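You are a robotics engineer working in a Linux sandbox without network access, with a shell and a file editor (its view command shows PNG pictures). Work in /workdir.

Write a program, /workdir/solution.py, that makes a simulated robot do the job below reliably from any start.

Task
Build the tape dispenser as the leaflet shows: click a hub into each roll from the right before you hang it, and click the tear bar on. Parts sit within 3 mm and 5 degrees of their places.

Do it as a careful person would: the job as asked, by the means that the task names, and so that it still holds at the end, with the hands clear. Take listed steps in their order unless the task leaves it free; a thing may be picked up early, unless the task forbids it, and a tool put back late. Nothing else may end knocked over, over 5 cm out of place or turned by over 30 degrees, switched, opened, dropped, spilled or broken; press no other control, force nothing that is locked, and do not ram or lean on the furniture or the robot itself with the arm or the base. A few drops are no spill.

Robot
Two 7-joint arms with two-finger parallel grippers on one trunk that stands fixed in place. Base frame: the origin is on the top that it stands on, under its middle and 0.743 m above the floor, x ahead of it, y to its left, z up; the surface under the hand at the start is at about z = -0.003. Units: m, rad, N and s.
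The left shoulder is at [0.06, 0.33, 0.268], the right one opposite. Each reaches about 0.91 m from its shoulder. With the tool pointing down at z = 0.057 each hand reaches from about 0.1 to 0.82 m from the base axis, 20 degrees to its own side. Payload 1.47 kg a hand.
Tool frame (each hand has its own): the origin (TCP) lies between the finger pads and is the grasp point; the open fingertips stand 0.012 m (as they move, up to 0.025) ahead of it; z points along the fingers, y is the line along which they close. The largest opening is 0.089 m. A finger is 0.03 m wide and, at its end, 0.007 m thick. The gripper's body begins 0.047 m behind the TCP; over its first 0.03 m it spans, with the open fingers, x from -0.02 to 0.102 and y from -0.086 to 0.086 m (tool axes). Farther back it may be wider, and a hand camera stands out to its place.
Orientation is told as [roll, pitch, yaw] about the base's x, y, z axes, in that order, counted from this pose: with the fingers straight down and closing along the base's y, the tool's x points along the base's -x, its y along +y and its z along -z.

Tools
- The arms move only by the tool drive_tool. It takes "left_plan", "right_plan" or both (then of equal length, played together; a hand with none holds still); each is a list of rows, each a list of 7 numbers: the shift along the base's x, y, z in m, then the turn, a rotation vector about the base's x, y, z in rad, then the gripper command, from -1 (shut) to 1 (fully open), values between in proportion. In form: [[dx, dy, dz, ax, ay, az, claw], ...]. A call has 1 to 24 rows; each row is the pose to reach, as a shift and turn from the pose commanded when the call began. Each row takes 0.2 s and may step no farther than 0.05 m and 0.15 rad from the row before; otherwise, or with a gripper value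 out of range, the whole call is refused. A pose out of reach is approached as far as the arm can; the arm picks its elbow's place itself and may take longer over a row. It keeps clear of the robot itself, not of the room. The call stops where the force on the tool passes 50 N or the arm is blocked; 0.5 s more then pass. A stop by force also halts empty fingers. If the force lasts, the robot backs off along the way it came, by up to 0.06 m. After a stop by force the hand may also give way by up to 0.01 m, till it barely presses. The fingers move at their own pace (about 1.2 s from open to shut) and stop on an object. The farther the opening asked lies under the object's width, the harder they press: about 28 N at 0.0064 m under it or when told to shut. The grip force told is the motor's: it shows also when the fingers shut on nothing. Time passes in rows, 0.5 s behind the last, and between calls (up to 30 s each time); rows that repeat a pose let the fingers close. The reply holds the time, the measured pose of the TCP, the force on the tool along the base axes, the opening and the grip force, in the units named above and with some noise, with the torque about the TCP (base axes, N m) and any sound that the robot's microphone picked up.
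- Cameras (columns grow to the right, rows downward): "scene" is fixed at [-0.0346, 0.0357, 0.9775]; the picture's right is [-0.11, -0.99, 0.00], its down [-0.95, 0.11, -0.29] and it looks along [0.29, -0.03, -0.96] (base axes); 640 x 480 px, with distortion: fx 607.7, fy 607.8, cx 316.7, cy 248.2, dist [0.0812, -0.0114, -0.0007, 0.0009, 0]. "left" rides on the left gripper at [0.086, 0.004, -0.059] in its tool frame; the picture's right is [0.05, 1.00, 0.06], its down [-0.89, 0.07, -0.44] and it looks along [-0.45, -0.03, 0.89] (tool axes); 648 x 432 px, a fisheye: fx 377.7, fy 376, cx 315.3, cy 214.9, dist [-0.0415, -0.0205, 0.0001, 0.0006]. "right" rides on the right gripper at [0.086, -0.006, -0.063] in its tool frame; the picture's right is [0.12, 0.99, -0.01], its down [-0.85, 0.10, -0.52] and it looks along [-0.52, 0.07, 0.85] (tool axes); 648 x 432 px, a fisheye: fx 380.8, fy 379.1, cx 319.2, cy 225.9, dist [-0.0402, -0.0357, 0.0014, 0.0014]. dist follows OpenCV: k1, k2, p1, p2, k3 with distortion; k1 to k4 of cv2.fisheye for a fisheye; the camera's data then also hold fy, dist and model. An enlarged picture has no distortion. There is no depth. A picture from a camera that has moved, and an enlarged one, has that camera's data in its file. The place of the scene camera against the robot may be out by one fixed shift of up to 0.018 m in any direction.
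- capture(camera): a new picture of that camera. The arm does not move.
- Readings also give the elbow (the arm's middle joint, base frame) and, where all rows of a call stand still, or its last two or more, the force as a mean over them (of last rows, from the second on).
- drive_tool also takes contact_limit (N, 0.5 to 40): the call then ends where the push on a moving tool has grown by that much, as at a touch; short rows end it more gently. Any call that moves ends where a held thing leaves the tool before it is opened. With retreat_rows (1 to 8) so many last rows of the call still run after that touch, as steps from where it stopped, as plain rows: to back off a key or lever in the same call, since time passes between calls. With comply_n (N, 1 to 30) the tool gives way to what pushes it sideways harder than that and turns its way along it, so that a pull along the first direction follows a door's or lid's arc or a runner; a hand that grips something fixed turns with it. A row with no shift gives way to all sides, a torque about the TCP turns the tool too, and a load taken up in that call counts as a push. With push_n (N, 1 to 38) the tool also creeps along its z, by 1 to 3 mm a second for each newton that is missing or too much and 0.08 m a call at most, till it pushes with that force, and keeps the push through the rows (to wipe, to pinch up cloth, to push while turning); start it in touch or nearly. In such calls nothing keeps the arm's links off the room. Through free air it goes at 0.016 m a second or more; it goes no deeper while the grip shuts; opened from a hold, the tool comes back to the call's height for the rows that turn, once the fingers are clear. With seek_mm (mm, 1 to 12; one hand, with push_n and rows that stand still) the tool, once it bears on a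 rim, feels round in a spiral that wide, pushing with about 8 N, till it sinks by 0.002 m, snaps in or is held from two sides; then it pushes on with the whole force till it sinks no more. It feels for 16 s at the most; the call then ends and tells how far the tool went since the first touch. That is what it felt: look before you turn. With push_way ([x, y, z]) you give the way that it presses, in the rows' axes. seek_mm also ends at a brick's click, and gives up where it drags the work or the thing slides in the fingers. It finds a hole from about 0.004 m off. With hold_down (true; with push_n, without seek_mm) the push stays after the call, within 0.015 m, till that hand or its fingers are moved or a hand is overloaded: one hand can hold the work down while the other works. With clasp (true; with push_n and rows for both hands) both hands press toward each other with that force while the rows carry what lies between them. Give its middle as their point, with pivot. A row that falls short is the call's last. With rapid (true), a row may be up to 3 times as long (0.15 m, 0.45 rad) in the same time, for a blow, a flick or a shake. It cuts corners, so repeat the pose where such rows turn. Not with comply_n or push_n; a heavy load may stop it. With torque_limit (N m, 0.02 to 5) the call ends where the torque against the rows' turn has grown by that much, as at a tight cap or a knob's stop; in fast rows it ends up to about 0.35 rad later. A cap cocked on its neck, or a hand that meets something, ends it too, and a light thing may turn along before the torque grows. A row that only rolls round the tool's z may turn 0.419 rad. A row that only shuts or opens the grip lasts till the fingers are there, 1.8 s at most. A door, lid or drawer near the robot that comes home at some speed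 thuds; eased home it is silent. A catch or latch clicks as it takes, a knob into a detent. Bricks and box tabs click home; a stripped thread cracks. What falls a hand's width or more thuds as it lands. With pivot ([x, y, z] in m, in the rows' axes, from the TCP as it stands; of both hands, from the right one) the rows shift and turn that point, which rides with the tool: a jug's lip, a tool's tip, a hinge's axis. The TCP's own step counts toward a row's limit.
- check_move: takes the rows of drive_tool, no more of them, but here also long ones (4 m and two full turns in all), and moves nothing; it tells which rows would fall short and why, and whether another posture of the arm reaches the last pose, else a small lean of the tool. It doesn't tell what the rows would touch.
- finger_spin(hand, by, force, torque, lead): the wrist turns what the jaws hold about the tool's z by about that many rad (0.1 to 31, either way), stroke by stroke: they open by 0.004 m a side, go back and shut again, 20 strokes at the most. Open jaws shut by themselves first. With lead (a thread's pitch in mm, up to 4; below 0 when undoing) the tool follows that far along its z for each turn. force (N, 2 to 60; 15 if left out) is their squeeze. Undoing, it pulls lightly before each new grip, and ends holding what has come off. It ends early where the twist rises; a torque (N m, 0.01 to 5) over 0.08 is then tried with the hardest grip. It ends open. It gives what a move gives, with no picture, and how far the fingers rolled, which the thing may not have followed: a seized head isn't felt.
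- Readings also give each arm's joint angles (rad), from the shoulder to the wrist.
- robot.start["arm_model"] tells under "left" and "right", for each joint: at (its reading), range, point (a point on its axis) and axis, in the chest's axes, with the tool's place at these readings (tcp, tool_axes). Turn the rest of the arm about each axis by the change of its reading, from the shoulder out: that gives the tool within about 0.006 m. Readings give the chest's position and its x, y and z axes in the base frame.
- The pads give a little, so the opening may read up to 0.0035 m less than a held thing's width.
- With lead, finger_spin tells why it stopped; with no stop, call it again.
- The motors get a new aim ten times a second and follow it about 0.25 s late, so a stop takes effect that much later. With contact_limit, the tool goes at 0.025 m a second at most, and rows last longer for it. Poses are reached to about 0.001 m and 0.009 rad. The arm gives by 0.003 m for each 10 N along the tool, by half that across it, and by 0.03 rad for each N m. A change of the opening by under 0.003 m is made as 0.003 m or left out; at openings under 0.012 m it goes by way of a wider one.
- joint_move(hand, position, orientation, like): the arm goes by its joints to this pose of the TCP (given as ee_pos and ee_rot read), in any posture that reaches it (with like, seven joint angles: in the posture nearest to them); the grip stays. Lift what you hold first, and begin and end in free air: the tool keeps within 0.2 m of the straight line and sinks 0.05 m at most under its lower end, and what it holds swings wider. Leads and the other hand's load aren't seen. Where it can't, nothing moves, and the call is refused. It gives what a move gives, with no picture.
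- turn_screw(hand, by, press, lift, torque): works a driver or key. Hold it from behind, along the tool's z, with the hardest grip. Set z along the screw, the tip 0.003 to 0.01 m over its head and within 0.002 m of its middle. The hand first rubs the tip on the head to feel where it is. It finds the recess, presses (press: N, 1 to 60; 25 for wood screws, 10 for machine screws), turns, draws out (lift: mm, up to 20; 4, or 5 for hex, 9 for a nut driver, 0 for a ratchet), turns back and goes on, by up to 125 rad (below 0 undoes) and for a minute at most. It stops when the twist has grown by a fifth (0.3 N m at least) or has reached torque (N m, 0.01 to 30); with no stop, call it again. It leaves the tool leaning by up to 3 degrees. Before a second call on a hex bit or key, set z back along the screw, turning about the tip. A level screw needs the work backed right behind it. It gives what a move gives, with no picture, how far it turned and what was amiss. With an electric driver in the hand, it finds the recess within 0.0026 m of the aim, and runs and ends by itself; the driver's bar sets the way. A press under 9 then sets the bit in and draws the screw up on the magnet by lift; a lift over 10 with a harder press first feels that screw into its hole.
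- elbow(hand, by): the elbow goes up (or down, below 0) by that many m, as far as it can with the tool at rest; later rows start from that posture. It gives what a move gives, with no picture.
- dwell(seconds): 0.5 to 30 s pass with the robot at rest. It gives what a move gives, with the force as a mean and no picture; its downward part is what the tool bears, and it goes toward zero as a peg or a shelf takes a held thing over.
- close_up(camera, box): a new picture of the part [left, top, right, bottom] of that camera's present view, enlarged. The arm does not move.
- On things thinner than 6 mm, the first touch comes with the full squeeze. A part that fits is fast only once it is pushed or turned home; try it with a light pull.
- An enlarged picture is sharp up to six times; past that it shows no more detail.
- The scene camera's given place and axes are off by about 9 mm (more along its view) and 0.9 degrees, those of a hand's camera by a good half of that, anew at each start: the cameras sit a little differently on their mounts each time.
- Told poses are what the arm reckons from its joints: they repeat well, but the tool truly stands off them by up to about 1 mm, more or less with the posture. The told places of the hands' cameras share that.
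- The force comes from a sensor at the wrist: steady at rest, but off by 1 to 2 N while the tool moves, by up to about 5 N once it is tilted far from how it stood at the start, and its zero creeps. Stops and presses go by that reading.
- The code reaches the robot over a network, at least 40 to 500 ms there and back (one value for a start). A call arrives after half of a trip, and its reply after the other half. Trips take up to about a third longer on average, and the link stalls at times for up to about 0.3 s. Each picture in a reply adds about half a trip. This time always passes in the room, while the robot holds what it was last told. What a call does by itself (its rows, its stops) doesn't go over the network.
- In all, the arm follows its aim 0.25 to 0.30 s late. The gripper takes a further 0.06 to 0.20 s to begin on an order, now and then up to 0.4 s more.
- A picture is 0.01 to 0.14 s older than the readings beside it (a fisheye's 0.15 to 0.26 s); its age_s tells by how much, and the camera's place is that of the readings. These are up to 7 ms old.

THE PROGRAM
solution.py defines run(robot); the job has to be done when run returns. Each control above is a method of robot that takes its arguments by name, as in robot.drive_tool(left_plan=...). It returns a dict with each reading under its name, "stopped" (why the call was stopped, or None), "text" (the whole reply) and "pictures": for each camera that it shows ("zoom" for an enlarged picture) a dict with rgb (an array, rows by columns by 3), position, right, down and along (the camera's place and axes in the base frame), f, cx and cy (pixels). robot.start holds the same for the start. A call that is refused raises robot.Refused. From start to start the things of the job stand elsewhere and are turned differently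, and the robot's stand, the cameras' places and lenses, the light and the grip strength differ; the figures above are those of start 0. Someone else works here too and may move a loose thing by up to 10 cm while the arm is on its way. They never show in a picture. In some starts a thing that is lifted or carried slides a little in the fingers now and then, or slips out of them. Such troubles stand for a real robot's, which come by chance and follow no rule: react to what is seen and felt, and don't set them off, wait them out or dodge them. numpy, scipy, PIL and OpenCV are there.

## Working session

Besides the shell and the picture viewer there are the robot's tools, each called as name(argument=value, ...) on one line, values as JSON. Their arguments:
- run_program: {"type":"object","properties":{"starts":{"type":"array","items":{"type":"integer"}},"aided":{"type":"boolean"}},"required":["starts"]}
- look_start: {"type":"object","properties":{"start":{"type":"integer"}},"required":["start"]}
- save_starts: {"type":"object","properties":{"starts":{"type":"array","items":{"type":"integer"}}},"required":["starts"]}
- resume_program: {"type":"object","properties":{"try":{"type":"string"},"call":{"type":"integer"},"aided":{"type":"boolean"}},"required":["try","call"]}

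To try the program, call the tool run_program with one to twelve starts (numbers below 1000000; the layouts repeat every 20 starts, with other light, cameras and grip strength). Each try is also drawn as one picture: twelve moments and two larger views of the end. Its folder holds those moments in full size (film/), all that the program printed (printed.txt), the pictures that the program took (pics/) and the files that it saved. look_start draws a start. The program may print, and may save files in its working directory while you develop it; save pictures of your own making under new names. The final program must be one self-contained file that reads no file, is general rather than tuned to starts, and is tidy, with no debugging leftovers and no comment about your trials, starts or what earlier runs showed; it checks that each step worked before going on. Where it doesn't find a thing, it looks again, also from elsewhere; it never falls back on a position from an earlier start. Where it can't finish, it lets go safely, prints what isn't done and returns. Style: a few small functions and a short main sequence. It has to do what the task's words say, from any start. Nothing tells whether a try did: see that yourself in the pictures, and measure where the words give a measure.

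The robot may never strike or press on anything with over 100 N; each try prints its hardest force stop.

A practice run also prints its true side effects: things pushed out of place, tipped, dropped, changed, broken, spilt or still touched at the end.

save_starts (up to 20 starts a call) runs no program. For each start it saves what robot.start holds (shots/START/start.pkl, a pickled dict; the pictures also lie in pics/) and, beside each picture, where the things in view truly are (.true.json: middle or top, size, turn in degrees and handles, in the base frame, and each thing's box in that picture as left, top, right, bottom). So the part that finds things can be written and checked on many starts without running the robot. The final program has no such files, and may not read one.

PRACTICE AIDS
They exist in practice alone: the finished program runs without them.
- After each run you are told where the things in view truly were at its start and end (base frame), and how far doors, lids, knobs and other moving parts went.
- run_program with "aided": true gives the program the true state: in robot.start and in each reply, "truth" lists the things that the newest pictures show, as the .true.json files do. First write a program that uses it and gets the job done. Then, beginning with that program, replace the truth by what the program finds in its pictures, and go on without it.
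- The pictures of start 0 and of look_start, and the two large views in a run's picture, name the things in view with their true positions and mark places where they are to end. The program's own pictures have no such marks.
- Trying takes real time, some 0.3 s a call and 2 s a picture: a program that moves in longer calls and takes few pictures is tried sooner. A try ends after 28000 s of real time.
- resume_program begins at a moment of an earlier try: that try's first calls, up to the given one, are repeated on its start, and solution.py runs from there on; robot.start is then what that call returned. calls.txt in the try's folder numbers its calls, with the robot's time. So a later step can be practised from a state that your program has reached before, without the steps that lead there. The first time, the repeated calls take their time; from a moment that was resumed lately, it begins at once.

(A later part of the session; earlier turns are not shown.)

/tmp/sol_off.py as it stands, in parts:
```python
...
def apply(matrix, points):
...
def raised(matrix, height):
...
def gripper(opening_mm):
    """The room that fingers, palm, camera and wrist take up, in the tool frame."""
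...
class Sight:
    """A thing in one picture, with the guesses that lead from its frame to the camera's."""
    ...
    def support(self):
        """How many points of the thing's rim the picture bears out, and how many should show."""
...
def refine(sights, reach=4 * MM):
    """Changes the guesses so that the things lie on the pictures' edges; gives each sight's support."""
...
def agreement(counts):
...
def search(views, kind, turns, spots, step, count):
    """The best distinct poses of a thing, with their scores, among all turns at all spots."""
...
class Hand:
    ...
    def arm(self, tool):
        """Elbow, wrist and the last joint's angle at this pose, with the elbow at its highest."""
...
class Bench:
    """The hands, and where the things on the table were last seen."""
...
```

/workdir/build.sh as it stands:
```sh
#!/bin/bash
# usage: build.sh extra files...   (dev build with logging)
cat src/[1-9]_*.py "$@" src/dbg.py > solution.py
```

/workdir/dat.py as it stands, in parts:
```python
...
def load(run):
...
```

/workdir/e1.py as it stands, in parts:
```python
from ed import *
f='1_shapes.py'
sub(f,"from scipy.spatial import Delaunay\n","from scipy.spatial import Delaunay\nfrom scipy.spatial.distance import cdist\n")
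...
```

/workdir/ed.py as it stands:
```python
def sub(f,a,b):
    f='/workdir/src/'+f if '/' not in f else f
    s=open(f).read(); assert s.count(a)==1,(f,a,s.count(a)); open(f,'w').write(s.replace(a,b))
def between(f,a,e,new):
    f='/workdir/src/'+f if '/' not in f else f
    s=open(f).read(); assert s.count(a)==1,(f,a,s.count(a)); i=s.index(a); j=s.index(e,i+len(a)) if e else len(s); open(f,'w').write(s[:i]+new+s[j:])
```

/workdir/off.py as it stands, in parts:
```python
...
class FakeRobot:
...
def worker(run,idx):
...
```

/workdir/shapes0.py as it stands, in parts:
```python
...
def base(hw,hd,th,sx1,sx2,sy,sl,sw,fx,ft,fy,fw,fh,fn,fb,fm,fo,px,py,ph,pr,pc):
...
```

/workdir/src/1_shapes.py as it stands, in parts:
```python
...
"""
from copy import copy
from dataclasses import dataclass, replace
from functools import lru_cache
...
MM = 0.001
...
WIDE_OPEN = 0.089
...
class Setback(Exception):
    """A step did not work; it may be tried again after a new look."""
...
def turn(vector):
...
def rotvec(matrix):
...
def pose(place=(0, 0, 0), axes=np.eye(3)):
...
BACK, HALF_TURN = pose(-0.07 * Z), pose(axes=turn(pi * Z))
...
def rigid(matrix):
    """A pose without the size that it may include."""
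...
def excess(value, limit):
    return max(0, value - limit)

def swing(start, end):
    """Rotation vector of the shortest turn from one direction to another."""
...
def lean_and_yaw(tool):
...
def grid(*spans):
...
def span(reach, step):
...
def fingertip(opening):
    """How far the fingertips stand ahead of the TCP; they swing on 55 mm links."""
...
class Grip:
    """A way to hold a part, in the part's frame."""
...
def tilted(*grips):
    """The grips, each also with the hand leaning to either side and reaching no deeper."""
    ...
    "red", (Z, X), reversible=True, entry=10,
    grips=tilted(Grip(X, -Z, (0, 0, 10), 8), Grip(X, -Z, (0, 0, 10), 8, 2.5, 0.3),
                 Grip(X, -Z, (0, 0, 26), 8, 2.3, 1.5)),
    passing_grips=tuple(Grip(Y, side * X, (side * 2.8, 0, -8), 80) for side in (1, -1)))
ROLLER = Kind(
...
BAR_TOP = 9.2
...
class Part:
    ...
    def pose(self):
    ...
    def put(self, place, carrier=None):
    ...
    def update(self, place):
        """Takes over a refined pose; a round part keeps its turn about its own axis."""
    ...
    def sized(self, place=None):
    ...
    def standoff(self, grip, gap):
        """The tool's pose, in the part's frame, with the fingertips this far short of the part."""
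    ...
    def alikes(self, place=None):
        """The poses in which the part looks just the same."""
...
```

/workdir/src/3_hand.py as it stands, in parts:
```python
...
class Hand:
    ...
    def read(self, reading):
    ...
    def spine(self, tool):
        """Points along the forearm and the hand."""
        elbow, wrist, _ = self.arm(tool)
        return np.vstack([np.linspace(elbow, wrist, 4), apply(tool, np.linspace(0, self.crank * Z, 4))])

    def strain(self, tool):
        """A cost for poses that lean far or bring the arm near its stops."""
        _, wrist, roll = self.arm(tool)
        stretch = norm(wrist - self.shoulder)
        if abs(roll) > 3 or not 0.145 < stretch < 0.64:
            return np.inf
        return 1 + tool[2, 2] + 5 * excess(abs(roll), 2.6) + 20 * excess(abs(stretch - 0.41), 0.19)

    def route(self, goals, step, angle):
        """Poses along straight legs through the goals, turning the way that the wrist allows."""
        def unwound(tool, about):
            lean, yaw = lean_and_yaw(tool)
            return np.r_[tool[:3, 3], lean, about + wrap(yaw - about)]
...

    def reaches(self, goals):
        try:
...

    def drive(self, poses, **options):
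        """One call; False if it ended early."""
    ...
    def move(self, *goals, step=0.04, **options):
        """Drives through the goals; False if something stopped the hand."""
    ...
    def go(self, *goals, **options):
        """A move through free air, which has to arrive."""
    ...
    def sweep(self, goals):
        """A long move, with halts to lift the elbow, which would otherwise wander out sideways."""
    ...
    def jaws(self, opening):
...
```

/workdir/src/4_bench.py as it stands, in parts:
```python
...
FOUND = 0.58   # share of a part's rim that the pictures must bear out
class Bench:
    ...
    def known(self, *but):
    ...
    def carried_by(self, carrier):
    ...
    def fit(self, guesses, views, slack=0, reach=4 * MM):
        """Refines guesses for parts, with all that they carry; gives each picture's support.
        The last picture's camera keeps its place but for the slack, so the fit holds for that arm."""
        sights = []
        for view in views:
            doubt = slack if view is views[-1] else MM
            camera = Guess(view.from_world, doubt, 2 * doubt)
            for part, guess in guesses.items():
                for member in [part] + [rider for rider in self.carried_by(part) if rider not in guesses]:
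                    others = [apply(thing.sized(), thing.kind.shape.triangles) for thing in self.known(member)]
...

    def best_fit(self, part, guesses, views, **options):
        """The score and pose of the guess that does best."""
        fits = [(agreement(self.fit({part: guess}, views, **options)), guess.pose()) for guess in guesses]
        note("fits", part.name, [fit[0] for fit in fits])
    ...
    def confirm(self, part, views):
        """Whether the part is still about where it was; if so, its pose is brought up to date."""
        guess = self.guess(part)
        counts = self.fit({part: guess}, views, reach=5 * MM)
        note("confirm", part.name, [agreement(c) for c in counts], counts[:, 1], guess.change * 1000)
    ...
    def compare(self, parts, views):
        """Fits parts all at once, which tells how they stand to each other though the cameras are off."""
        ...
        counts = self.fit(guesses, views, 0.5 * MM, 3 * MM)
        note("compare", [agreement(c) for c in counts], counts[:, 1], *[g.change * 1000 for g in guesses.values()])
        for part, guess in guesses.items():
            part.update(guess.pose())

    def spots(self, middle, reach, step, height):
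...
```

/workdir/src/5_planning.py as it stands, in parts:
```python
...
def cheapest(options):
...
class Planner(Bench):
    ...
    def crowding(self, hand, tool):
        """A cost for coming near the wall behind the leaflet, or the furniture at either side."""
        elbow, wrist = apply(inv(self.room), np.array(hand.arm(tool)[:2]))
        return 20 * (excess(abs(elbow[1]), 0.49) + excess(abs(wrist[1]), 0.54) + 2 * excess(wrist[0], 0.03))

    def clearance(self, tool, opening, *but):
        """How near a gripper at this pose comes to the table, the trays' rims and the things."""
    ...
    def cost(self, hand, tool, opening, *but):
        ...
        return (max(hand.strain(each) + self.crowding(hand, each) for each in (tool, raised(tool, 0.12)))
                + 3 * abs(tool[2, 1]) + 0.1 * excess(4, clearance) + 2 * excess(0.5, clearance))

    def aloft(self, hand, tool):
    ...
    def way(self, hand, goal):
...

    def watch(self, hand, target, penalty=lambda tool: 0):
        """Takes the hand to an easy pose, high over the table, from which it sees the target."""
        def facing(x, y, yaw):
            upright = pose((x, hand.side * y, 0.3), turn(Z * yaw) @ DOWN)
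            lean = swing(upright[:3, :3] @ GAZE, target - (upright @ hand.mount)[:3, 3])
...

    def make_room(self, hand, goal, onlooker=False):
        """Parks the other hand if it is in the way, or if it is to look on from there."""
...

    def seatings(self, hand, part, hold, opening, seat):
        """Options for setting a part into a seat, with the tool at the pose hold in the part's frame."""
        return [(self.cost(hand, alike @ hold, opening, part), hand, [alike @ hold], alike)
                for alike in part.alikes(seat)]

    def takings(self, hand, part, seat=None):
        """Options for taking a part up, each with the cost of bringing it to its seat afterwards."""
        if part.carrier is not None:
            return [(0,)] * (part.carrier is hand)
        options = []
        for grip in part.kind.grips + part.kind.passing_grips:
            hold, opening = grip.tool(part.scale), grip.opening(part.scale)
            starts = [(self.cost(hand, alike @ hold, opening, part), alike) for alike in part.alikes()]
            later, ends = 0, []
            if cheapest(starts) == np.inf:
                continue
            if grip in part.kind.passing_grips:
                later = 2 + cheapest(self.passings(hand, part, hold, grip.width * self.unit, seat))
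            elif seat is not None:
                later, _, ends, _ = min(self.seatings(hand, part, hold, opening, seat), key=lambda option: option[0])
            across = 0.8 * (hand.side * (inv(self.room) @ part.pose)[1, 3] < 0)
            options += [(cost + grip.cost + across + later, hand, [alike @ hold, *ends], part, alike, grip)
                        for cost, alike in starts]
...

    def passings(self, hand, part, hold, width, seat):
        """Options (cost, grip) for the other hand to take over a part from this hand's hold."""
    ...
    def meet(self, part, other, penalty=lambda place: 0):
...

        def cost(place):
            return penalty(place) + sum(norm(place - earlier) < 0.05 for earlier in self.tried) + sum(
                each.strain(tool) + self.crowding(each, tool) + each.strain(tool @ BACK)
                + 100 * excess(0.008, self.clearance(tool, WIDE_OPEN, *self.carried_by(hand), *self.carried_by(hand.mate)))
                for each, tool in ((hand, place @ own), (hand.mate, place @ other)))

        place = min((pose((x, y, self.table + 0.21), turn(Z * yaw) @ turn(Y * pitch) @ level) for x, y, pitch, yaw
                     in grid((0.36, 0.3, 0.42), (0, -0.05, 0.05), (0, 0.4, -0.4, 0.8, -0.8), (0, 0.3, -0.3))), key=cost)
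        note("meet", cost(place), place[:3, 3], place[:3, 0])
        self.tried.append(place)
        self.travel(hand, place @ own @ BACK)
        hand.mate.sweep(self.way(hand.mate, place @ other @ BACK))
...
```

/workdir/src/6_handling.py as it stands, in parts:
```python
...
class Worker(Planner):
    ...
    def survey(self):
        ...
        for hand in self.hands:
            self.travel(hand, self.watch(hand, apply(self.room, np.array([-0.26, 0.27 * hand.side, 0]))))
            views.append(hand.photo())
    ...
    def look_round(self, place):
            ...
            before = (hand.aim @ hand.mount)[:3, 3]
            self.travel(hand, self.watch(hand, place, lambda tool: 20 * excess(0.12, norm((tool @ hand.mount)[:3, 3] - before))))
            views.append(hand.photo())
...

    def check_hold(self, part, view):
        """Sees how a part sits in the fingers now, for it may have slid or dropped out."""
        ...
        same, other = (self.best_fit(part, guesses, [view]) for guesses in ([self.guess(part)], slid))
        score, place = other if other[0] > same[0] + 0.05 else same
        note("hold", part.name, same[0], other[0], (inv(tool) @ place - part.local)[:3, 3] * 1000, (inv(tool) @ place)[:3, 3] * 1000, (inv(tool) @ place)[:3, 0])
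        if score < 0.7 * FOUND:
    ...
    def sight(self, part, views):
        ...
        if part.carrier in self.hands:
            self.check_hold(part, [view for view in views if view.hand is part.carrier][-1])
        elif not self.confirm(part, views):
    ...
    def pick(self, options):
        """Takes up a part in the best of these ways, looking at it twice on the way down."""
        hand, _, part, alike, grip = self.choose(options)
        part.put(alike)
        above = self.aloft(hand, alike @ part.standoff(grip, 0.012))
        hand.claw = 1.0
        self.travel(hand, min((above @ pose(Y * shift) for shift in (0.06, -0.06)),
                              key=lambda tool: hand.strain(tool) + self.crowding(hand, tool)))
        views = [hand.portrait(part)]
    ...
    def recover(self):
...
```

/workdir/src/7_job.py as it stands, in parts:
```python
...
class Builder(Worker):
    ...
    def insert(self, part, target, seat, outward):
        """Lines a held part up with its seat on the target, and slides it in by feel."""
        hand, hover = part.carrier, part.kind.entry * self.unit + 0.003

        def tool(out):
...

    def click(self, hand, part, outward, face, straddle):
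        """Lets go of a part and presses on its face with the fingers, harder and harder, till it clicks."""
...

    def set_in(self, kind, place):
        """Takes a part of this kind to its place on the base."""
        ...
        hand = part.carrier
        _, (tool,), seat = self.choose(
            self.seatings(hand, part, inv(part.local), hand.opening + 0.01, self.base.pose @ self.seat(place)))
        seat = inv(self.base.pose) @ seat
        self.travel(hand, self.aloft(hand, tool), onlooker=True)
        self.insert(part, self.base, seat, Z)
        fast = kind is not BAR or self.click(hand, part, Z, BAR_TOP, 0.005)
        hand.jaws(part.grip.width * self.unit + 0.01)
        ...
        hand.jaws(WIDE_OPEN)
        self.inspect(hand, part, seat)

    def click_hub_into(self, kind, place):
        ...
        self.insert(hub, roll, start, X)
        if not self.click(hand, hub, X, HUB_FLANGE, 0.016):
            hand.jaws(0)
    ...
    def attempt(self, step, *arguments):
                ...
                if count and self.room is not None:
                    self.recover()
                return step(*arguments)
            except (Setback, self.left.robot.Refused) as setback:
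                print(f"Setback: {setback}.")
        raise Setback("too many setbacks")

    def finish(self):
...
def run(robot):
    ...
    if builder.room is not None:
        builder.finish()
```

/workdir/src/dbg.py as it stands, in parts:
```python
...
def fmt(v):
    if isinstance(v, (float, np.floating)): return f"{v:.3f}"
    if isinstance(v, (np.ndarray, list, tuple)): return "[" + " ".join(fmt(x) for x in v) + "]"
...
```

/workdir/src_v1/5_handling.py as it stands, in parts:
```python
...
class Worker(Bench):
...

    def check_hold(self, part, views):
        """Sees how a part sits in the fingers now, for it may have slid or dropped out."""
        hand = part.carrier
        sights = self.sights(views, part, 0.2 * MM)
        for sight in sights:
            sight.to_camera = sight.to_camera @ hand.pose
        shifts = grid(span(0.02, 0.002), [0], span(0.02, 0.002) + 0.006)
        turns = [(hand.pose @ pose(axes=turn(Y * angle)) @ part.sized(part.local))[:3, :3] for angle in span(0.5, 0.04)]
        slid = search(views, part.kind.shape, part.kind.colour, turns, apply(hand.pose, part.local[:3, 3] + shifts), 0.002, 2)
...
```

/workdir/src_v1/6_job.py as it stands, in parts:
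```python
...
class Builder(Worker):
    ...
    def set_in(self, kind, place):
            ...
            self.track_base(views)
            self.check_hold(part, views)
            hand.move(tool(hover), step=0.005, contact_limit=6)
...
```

```bash
cd /workdir && python3 - <<'E'
from off import *
b=Bench(FakeRobot(10))
R=pickle.load(open('runs/020_start10/reach.pkl','rb'))
G=gripper(89).points
rows={}
for name,tag,poses,k,why,mp,me in R:
    h=b.left if name=='left' else b.right
    if k is None: s='ok'
    else:
        T=poses[k-1]; sh=(h if tag[0]=='own' else h.mate).shoulder
        P=apply(T,G); P=P[P[:,2]<0.36]
        w='O' if 'other' in why else 'B' if 'body' in why else 'J'+''.join(c for c in why.split(' at')[0] if c.isdigit())
        s=f"{w}:r{norm((T[:3,3]-sh)[:2])*100:.0f}/g{norm((P-sh)[:,:2],axis=1).min()*100:.0f}"+(f"/s{norm(h.arm(T)[1]-sh)*100:.0f}" if tag[0]=='own' else '')
    rows.setdefault((name,)+tag[:2],[]).append(s.ljust(17))
for k,v in rows.items(): print(k[0][0],k[1],f'{k[2]:5}',''.join(v))
print(R[50][5][:3,3],R[50][6])
E
sed -n 28,62p runs/019_start5/log.txt | grep -v "^fits" | cut -c1-260
```

```text
l own  -2.3 J24:r16/g9/s9    B:r13/g8/s12     B:r12/g8/s17     B:r12/g5/s14     B:r11/g6/s17     B:r11/g7/s21     
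l own  -1.5 J24:r16/g7/s9    B:r13/g6/s12     B:r13/g8/s18     B:r14/g5/s14     B:r12/g5/s18     B:r12/g7/s22     
l own  -0.7 J24:r16/g9/s9    B:r11/g7/s10     B:r11/g7/s16     B:r11/g5/s13     B:r10/g6/s17     B:r10/g6/s20     
l own     0 J4:r17/g12/s10   B:r10/g8/s9      B:r8/g8/s13      B:r12/g8/s14     B:r9/g7/s16      ok               
l own   0.7 J4:r17/g10/s10   B:r12/g8/s11     B:r12/g8/s17     B:r12/g6/s14     B:r11/g7/s17     B:r10/g6/s20     
l own   1.5 J4:r17/g8/s10    B:r13/g6/s12     B:r13/g8/s18     B:r14/g5/s14     B:r12/g5/s18     B:r12/g7/s22     
l own   2.3 B:r18/g11/s11    B:r12/g7/s11     B:r12/g8/s17     B:r11/g4/s13     B:r11/g6/s17     B:r11/g7/s21     
l cross   2.6 O:r15/g10        O:r11/g4         B:r15/g7         O:r16/g11        O:r14/g7         O:r13/g5         
l cross   1.3 O:r15/g8         O:r11/g5         B:r12/g7         O:r17/g9         O:r13/g7         O:r12/g7         
l cross     0 O:r15/g8         B:r15/g6         B:r15/g6         O:r18/g11        O:r15/g6         O:r14/g5         
l cross  -1.3 O:r15/g6         B:r17/g7         B:r16/g6         O:r22/g12        O:r18/g8         O:r16/g6         
l cross  -2.6 O:r15/g6         B:r15/g6         B:r13/g6         O:r19/g10        O:r13/g4         O:r14/g7         
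r own  -2.3 J24:r16/g9/s9    B:r13/g8/s12     B:r12/g8/s17     B:r12/g5/s14     B:r11/g6/s17     B:r11/g7/s21     
r own  -1.5 J24:r16/g7/s9    B:r13/g6/s12     B:r13/g8/s18     B:r14/g5/s14     B:r12/g5/s18     B:r12/g7/s22     
r own  -0.7 J24:r16/g9/s9    B:r13/g9/s12     B:r11/g7/s16     B:r11/g5/s13     B:r10/g6/s17     B:r10/g6/s20     
r own     0 J4:r17/g12/s10   B:r10/g8/s9      B:r8/g8/s13      B:r12/g8/s14     B:r9/g7/s16      ok               
r own   0.7 J24:r16/g9/s9    B:r13/g9/s12     B:r12/g8/s17     B:r11/g5/s13     B:r11/g7/s17     B:r10/g6/s20     
r own   1.5 J24:r16/g7/s9    B:r13/g6/s12     B:r13/g8/s18     B:r14/g5/s14     B:r12/g5/s18     B:r11/g6/s21     
r own   2.3 B:r18/g11/s11    B:r13/g8/s12     B:r12/g8/s17     B:r11/g4/s13     B:r11/g6/s17     B:r11/g7/s21     
r cross   2.6 O:r16/g11        O:r12/g5         B:r15/g7         O:r18/g13        O:r16/g9         O:r14/g6         
r cross   1.3 O:r16/g8         O:r12/g6         B:r12/g7         O:r17/g9         O:r14/g8         O:r12/g7         
r cross     0 O:r16/g9         B:r15/g6         B:r15/g6         O:r18/g11        O:r16/g7         O:r14/g5         
r cross  -1.3 O:r16/g6         B:r17/g7         B:r16/g6         O:r23/g13        O:r19/g9         O:r15/g5         
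r cross  -2.6 O:r16/g7         B:r15/g6         B:r13/g6         O:r20/g11        O:r14/g5         O:r15/g8         
[ 0.38  -0.411  0.3  ] [-0.044 -0.358  0.545]
  #20 elbow right [-0.019 -0.373 0.552]
  view 7 right
found side plate [0.394 0.244 0.037] [0.018 -0.009 0.929]
found side plate [0.387 0.277 0.036] [0.005 0.001 0.929]
found side plate [0.385 0.199 0.035] [0.011 -0.003 0.929]
found side plate [0.374 0.153 0.036] [0.005 -0.001 0.929]
found tear bar [0.264 0.256 0.014] [0.005 0.109 0.922]
found guide roller [0.307 0.241 0.011] [0.004 0.111 0.922]
found yellow roll [0.341 -0.230 0.038] [-0.003 0.012 0.929]
found silver roll [0.448 -0.215 0.038] [0.004 -0.009 0.929]
found hub [0.355 -0.327 0.026] [-0.007 -0.008 0.929]
found hub [0.463 -0.312 0.025] [-0.004 -0.003 0.929]
leaflet 0.113 0.557
STEP side plate 1
reach left [0.334 -0.133 0.071] left hand would fall short: row 5, 6 (row 5: joint 7 at its end (1 is at the shoulder); short by 0.018 m and 1.169 rad; another posture of the arm reaches the last pose)
reach left [0.334 -0.133 0.071] left hand would fall short: row 5, 6 (row 5: joint 7 at its end (1 is at the shoulder); short by 0.018 m and 1.169 rad; another posture of the arm reaches the last pose)
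reach left [0.334 -0.133 0.071] left hand would fall short: row 5, 6 (row 5: joint 7 at its end (1 is at the shoulder); short by 0.018 m and 1.169 rad; another posture of the arm reaches the last pose)
reach left [0.334 -0.133 0.071] left hand would fall short: row 5, 6 (row 5: joint 7 at its end (1 is at the shoulder); short by 0.018 m and 1.169 rad; another posture of the arm reaches the last pose)
reach left [0.334 -0.133 0.071] left hand would fall short: row 5, 6 (row 5: joint 7 at its end (1 is at the shoulder); short by 0.018 m and 1.169 rad; another posture of the arm reaches the last pose)
reach left [0.334 -0.133 0.071] left hand would fall short: row 5, 6 (row 5: joint 7 at its end (1 is at the shoulder); short by 0.018 m and 1.169 rad; another posture of the arm reaches the last pose)
chose left 0.329 [0.393 0.276 0.072] [0.059 0.244 -0] 2.924
  #36 l 73.500 [368.600 188.600 208.200] [0.234 -0.115 1.735] F [0.3, -0.3, -0.1] w 88.800 q [0.3, -0.2, 0.1, 2.3, 0.1, 1.3, -1.0] 
  #37 l 76.600 [389 214.900 145.200] [-0.007 -0.253 2.921] F [0.1, -0.2, 0.1] w 88.800 q [0.2, -0.1, 0.1, 2.4, 0.0, 1.1, 0.1] 
  view 8 left
confirm side plate [0.797] [221] [-0.246 -0.776 -0.322 0.557 7.895 3.114]
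```

```bash
cd /workdir && python3 - <<'E'
from ed import *
sub('1_shapes.py','    return max(0, value - limit)','    return np.maximum(0, value - limit)')
between('1_shapes.py','    grips=tilted(Grip(X, -Z, (0, 0, 10), 8)','    passing_grips=tuple(Grip(Y, side * X','''    grips=tilted(*[Grip(Y, -Z, (x, 0, -12), 80, cost=abs(x) / 20) for x in (0, 7, -7)],
                 Grip(X, -Z, (0, 0, 8), 8, cost=1.5)),
''')
between('3_hand.py','    def reaches(self','    def drive(','')
sub('3_hand.py','''        return np.vstack([np.linspace(elbow, wrist, 4), apply(tool, np.linspace(0, self.crank * Z, 4))])''',
'''        return np.vstack([np.linspace(elbow, wrist, 4), apply(tool, np.linspace(0, -0.3 * Z, 4))])''')
between('3_hand.py','    def strain(self','    def route(','''    def strain(self, tool):
        """A cost for poses that lean far, or come near the joints' stops or one of the shoulders."""
        _, wrist, roll = self.arm(tool)
        stretch = norm(wrist - self.shoulder)
        if abs(roll) > 2.95 or not 0.115 < stretch < 0.64:
            return np.inf
        shoulders = np.array([self.shoulder, self.mate.shoulder])
        gaps = cdist(shoulders[:, :2], apply(tool, gripper(89).corners)[:, :2]).min(1)
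        return (1 + tool[2, 2] + 4 * excess(abs(roll), 2.6) + 30 * excess(abs(stretch - 0.375), 0.23)
                + 40 * excess(np.array([0.11, 0.15]), gaps).sum())

''')
sub('4_bench.py','''        """Refines guesses for parts, with all that they carry; gives each picture's support.
        The last picture's camera keeps its place but for the slack, so the fit holds for that arm."""
        sights = []
''','''        """Refines guesses for parts, with all that they carry; gives each one's support in each picture.
        The last picture's camera keeps its place but for the slack, so the fit holds for that arm."""
        sights, members = [], {rider: part for part in guesses for rider in self.carried_by(part)}
        members.update({part: part for part in guesses})
''')
between('4_bench.py','''            for part, guess in guesses.items():
                for member''','    def best_fit','''            for member, part in members.items():
                others = [apply(thing.sized(), thing.kind.shape.triangles) for thing in self.known(member)]
                offset = pose() if member is part else inv(part.sized()) @ member.sized()
                sights.append(Sight(view, member.kind, camera, guesses[part], offset,
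                                    apply(camera.first, np.vstack(view.grippers + others))))
        return dict(zip(members, refine(sights, reach).reshape(len(views), -1, 2).transpose(1, 0, 2)))

''')
sub('4_bench.py','agreement(self.fit({part: guess}, views, **options))','agreement(sum(self.fit({part: guess}, views, **options).values()))')
sub('4_bench.py','counts = self.fit({part: guess}, views, reach=5 * MM)','counts = sum(self.fit({part: guess}, views, reach=5 * MM).values())')
sub('4_bench.py','''        note("compare", [agreement(c) for c in counts], counts[:, 1], *[g.change * 1000 for g in guesses.values()])
        for part, guess in guesses.items():
            part.update(guess.pose())
''','''        note("compare", *[[[agreement(c) for c in counts[p]], counts[p][:, 1], (g.change * 1000).round(1)] for p, g in guesses.items()])
        for part, guess in guesses.items():
            part.update(guess.pose())
        return counts
''')
f='5_planning.py'
between(f,'        elbow, wrist = apply(inv(self.room)','    def clearance','''        spine = apply(inv(self.room), hand.spine(tool))
        return 40 * (excess(abs(spine[0, 1]), 0.49) / 2 + excess(abs(spine[:, 1]).max(), 0.53)
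                     + excess(spine[:, 0].max(), 0.03))

''')
sub(f,'''+ 3 * abs(tool[2, 1]) + 0.1''','''+ 0.5 * abs(tool[2, 1]) + 0.1''')
sub(f,'''    def watch(self, hand, target, penalty=lambda tool: 0):
        """Takes the hand to an easy pose, high over the table, from which it sees the target."""''','''    def vantage(self, hand, target, penalty=lambda tool: 0, height=0.3):
        """An easy pose, at this height over the table, from which the hand sees the target."""''')
sub(f,'(x, hand.side * y, 0.3)','(x, hand.side * y, self.table + height)')
between(f,'    def make_room(','    def seatings','''    def park(self, hand, work, always=False):
        """Takes a hand to its own side, looking at the base, if it is in the way of the other's work."""
        swept = np.vstack([hand.mate.spine(tool) for tool in hand.mate.route(work, 0.1, 0.6)])

        def intrusion(tool, margin=0.25):
            aside = hand.side * (inv(self.room) @ tool)[1, 3]
            return 15 * excess(margin, cdist(hand.spine(tool), swept).min(1)).sum() + 10 * excess(margin - 0.07, aside)

        if intrusion(hand.aim, 0.22) or always and norm(hand.aim - self.parks.get(hand, 0)) > 0.05:
            self.parks[hand] = self.vantage(hand, self.base.pose[:3, 3] + 0.04 * Z, intrusion, 0.22)
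            hand.sweep(self.way(hand, self.parks[hand]))

    def travel(self, hand, goal, then=(), watched=False):
        self.park(hand.mate, [*self.way(hand, goal), *then], watched)
        hand.sweep(self.way(hand, goal))

    def choose(self, options):
        """The best of the options (cost, pose, ...); poses that were tried in vain count as worse."""
        cost, tool, *rest = min(options, default=(np.inf, None), key=lambda option: option[0] + 0.25 * sum(
            norm(option[1] - earlier) < 0.04 for earlier in self.tried) ** 2)
        if cost > 15:
            raise Setback("no hand gets there")
        note("chose", cost, tool[:3, 3], *lean_and_yaw(tool))
        self.tried.append(tool)
        return tool, *rest

''')
between(f,'    def seatings','    def passings','''    def seatings(self, hand, part, hold, opening, seat):
        """Options for setting a part into a seat, with the tool at the pose hold in the part's frame."""
        return [(self.cost(hand, alike @ hold, opening, part), alike @ hold, alike) for alike in part.alikes(seat)]

    def takings(self, hand, part, seat=None):
        """Options for taking a part up, each with the cost of bringing it to its seat afterwards."""
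        if part.carrier is not None:
            return [(0,)] * (part.carrier is hand)
        options = []
        for grip in part.kind.grips + part.kind.passing_grips:
            hold, opening = grip.tool(part.scale), grip.opening(part.scale)
            cost = grip.cost + 8 * excess(-hand.side * (inv(self.room) @ part.pose)[1, 3], 0.05)
            if grip in part.kind.passing_grips:
                cost += 2 + cheapest(self.passings(hand, part, hold, grip.width * self.unit, seat))
            elif seat is not None:
                cost += cheapest(self.seatings(hand, part, hold, opening, seat))
            for alike in part.alikes():
                tool = alike @ hold
                options.append((cost + self.cost(hand, tool, opening, part) + 2.5 * abs(tool[2, 1]), tool, hand, part, grip))
        return options

''')
sub(f,'''            if grip in part.kind.passing_grips:''','''            if all((alike @ hold)[2, 2] > -0.6 for alike in part.alikes()):
                continue
            if grip in part.kind.passing_grips:''')
between(f,'''        def cost(place):
            return penalty''','        self.travel(hand, place @ own','''        def cost(place):
            held = self.carried_by(hand) + self.carried_by(hand.mate)
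            return penalty(place) + sum(
                max(each.strain(tool), each.strain(tool @ BACK)) + self.crowding(each, tool @ BACK)
                + 100 * excess(0.008, self.clearance(tool, WIDE_OPEN, *held))
                for each, tool in ((hand, place @ own), (hand.mate, place @ other)))

        places = [pose((x, self.base.pose[1, 3] + y, self.table + 0.21), turn(Z * yaw) @ turn(Y * pitch) @ level)
                  for x, y, pitch, yaw in grid((0.36, 0.3, 0.42), (0, -0.06, 0.06), span(0.85, 0.4), (0, 0.3, -0.3))]
        place, = self.choose([(cost(place), place) for place in places])
''')
f='6_handling.py'
sub(f,'self.travel(hand, self.watch(hand, apply','self.travel(hand, self.vantage(hand, apply')
sub(f,'self.watch(hand, place,','self.vantage(hand, place,')
between(f,'    def check_hold','        score, place = other','''    def check_hold(self, part, views):
        """Sees how a part sits in the fingers now, for it may have slid or dropped out."""
        tool, views = part.carrier.pose, sorted(views, key=lambda view: view.hand is part.carrier)
        turns = [(tool @ pose(axes=turn(Y * angle)) @ part.sized(part.local))[:3, :3] for angle in span(0.5, 0.04)]
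        spots = apply(tool, part.local[:3, 3] + grid(span(0.022, 0.002), [0], span(0.022, 0.002)))
        slid = [self.guess(part, rigid(trial)) for _, trial in search(views, part.kind, turns, spots, 0.002, 3)]
        same, other = (self.best_fit(part, guesses, views) for guesses in ([self.guess(part)], slid))
''')
sub(f,'(inv(tool) @ place)[:3, 3] * 1000, (inv(tool) @ place)[:3, 0])','rotvec(rigid(inv(tool) @ place)[:3, :3] @ part.local[:3, :3].T), (inv(tool) @ place)[:3, 3] * 1000)')
sub(f,'self.check_hold(part, [view for view in views if view.hand is part.carrier][-1])','self.check_hold(part, views)')
sub(f,'''        hand, _, part, alike, grip = self.choose(options)
        part.put(alike)
        above = self.aloft(hand, alike @ part.standoff(grip, 0.012))''','''        tool, hand, part, grip = self.choose(options)
        part.put(tool @ inv(grip.tool(part.scale)))
        above = self.aloft(hand, part.pose @ part.standoff(grip, 0.012))''')
sub(f,'''key=lambda tool: hand.strain(tool) + self.crowding(hand, tool)))''','''key=lambda aside: hand.strain(aside) + self.crowding(hand, aside)), then=[tool])''')
f='7_job.py'
sub(f,'self.unit + 0.003\n','self.unit + 0.005\n')
between(f,'    def click(self','    def set_in(','''    def press(self, hand, out):
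        """Presses against the direction out, harder and harder, till it clicks; then eases off."""
        zero = hand.read("ft_force")

        def push():
            return (hand.read("ft_force") - zero) @ out

        for _ in range(30):
            step = pose(-out * min(3, (44 - push()) / 3.5) * MM)
            if hand.snapped or push() > 40 or not hand.drive([step @ hand.aim] * 2):
                break
        note("CLICK", hand.snapped, push())
        for _ in range(6):
            if push() > 2.5:
                hand.move(hand.pose, step=0.005)
        return hand.snapped

    def press_on_face(self, hand, part, outward, face, straddle):
        """Lets go of a part and presses it home with the fingers, set this far apart, on its face."""
        out = part.pose[:3, :3] @ outward
        tips = apply(inv(part.local), grid((-0.015, 0.015), [0], [fingertip(straddle)]))
        hand.jaws(hand.opening + 0.011)
        hand.go(pose(out * (face * self.unit + 0.006 - (tips @ outward).min())) @ hand.pose, step=0.005)
        hand.jaws(straddle)
        return self.press(hand, out)

    def inspect(self, hand, part):
        """Checks that a part that was let go of sits in its seat on the base."""
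        views, seat = self.look_at(hand, self.base, part), part.local
        self.confirm(self.base, views)
        seated = agreement(self.compare([self.base], views)[part])
        elsewhere = agreement(self.compare([self.base, part], views)[part])
        off = inv(seat) @ part.local
        askew = norm(swing(X, off[:3, 0]) if part.kind.round else rotvec(off[:3, :3]))
        amiss = norm(off[:3, 3]) > 3 * MM or askew > np.radians(5)
        note("INSPECT", part.name, seated, elsewhere, off[:3, 3] * 1000, np.degrees(askew))
        if seated < 0.75 * FOUND or amiss and elsewhere > seated + 0.1:
            part.put(part.pose)
            raise Setback(f"the {part.name} does not sit in its place")
        part.local = seat

''')
sub(f,'_, (tool,), seat = self.choose(','tool, seat = self.choose(')
sub(f,'self.aloft(hand, tool), onlooker=True)','self.aloft(hand, tool), then=[tool], watched=True)')
sub(f,'self.click(hand, part, Z, BAR_TOP, 0.005)','self.press(hand, Z) or self.press_on_face(hand, part, Z, BAR_TOP, 0.007)')
sub(f,'self.inspect(hand, part, seat)','self.inspect(hand, part)')
sub(f,'self.click(hand, hub,','self.press_on_face(hand, hub,')
sub(f,'''        self.recover()


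def run''','''        self.recover()
        for hand in self.hands:
            self.park(hand, [hand.mate.aim], always=True)


def run''')
sub(f,'''        builder.finish()''','''        with suppress(Setback):
            builder.attempt(builder.finish)''')
sub('1_shapes.py','from copy import copy\n','from contextlib import suppress\nfrom copy import copy\n')
sub('dbg.py','''    if isinstance(v, (float, np.floating)): return f"{v:.3f}"''','''    if isinstance(v, (float, np.floating)): return f"{round(float(v), 3 if abs(v) < 1 else 2 if abs(v) < 10 else 1):g}"''')
E
./build.sh && python3 - <<'E'
from off import *
import copy as C
for run,idx in (('019_start0',[34,35]),('019_start0',[26,27]),('019_start5',[38,39]),('019_start5',[104,105]),('019_start5',[102,103])):
    b,views=worker(run,idx)
    for p in b.parts:
        if p.carrier in b.hands: t=time.time(); b.check_hold(p,views); print(time.time()-t)
E
```

```text
fits side plate [0.555]
fits side plate [0.633 0.482 0.514]
hold side plate 0.555 0.633 [-2.588 0.197 11.507] [-0.009 -0.087 -0.005] [-2.530 0.315 46.639]
0.42896366119384766
fits side plate [0.704]
fits side plate [0.703 0.445 0.471]
hold side plate 0.704 0.703 [-0.605 -0.379 4.223] [-0.001 -0.001 -0.000] [-0.567 0.007 38.836]
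0.3889036178588867
fits side plate [0.819]
fits side plate [0.819 0.591 0.495]
hold side plate 0.819 0.819 [0.352 -0.026 0.020] [-0.001 -0.001 -0.005] [0.231 0.113 33.483]
0.392162561416626
fits silver roll [0.913]
fits silver roll [0.916 0.609 0.444]
hold silver roll 0.913 0.916 [1.048 1.320 -1.322] [-0.061 0.014 0.023] [-2.349 0.060 9.887]
0.4612846374511719
fits hub [0.695]
fits hub [0.695 0.279 0.429]
hold hub 0.695 0.695 [-0.740 -0.213 0.234] [-0.015 -0.021 -0.017] [19.405 -0.227 14.647]
0.39426469802856445
fits silver roll [0.783]
fits silver roll [0.933 0.333 0.466]
hold silver roll 0.783 0.933 [-0.639 0.056 0.182] [-0.069 -0.011 0.005] [-2.382 0.010 10.114]
0.49222683906555176
fits hub [0.653]
fits hub [0.649 0.357 0.423]
hold hub 0.653 0.649 [-0.685 -0.586 -0.209] [0.070 0.022 0.017] [20.601 -0.185 13.904]
0.4837503433227539
```

```bash
cd /workdir && python3 - <<'E'
from ed import *
f='6_handling.py'
sub(f,'''        slid = [self.guess(part, rigid(trial)) for _, trial in search(views, part.kind, turns, spots, 0.002, 3)]
        same, other = (self.best_fit(part, guesses, views) for guesses in ([self.guess(part)], slid))
''','''        slid = [rigid(trial) for _, trial in search(views, part.kind, turns, spots, 0.002, 3)]
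        same, other = (self.best_fit(part, [self.guess(part, trial) for trial in trials], views)
                       for trials in ([part.pose], slid + [raised(part.pose, -0.006)]))
''')
E
./build.sh
```

```text
(no output)
```

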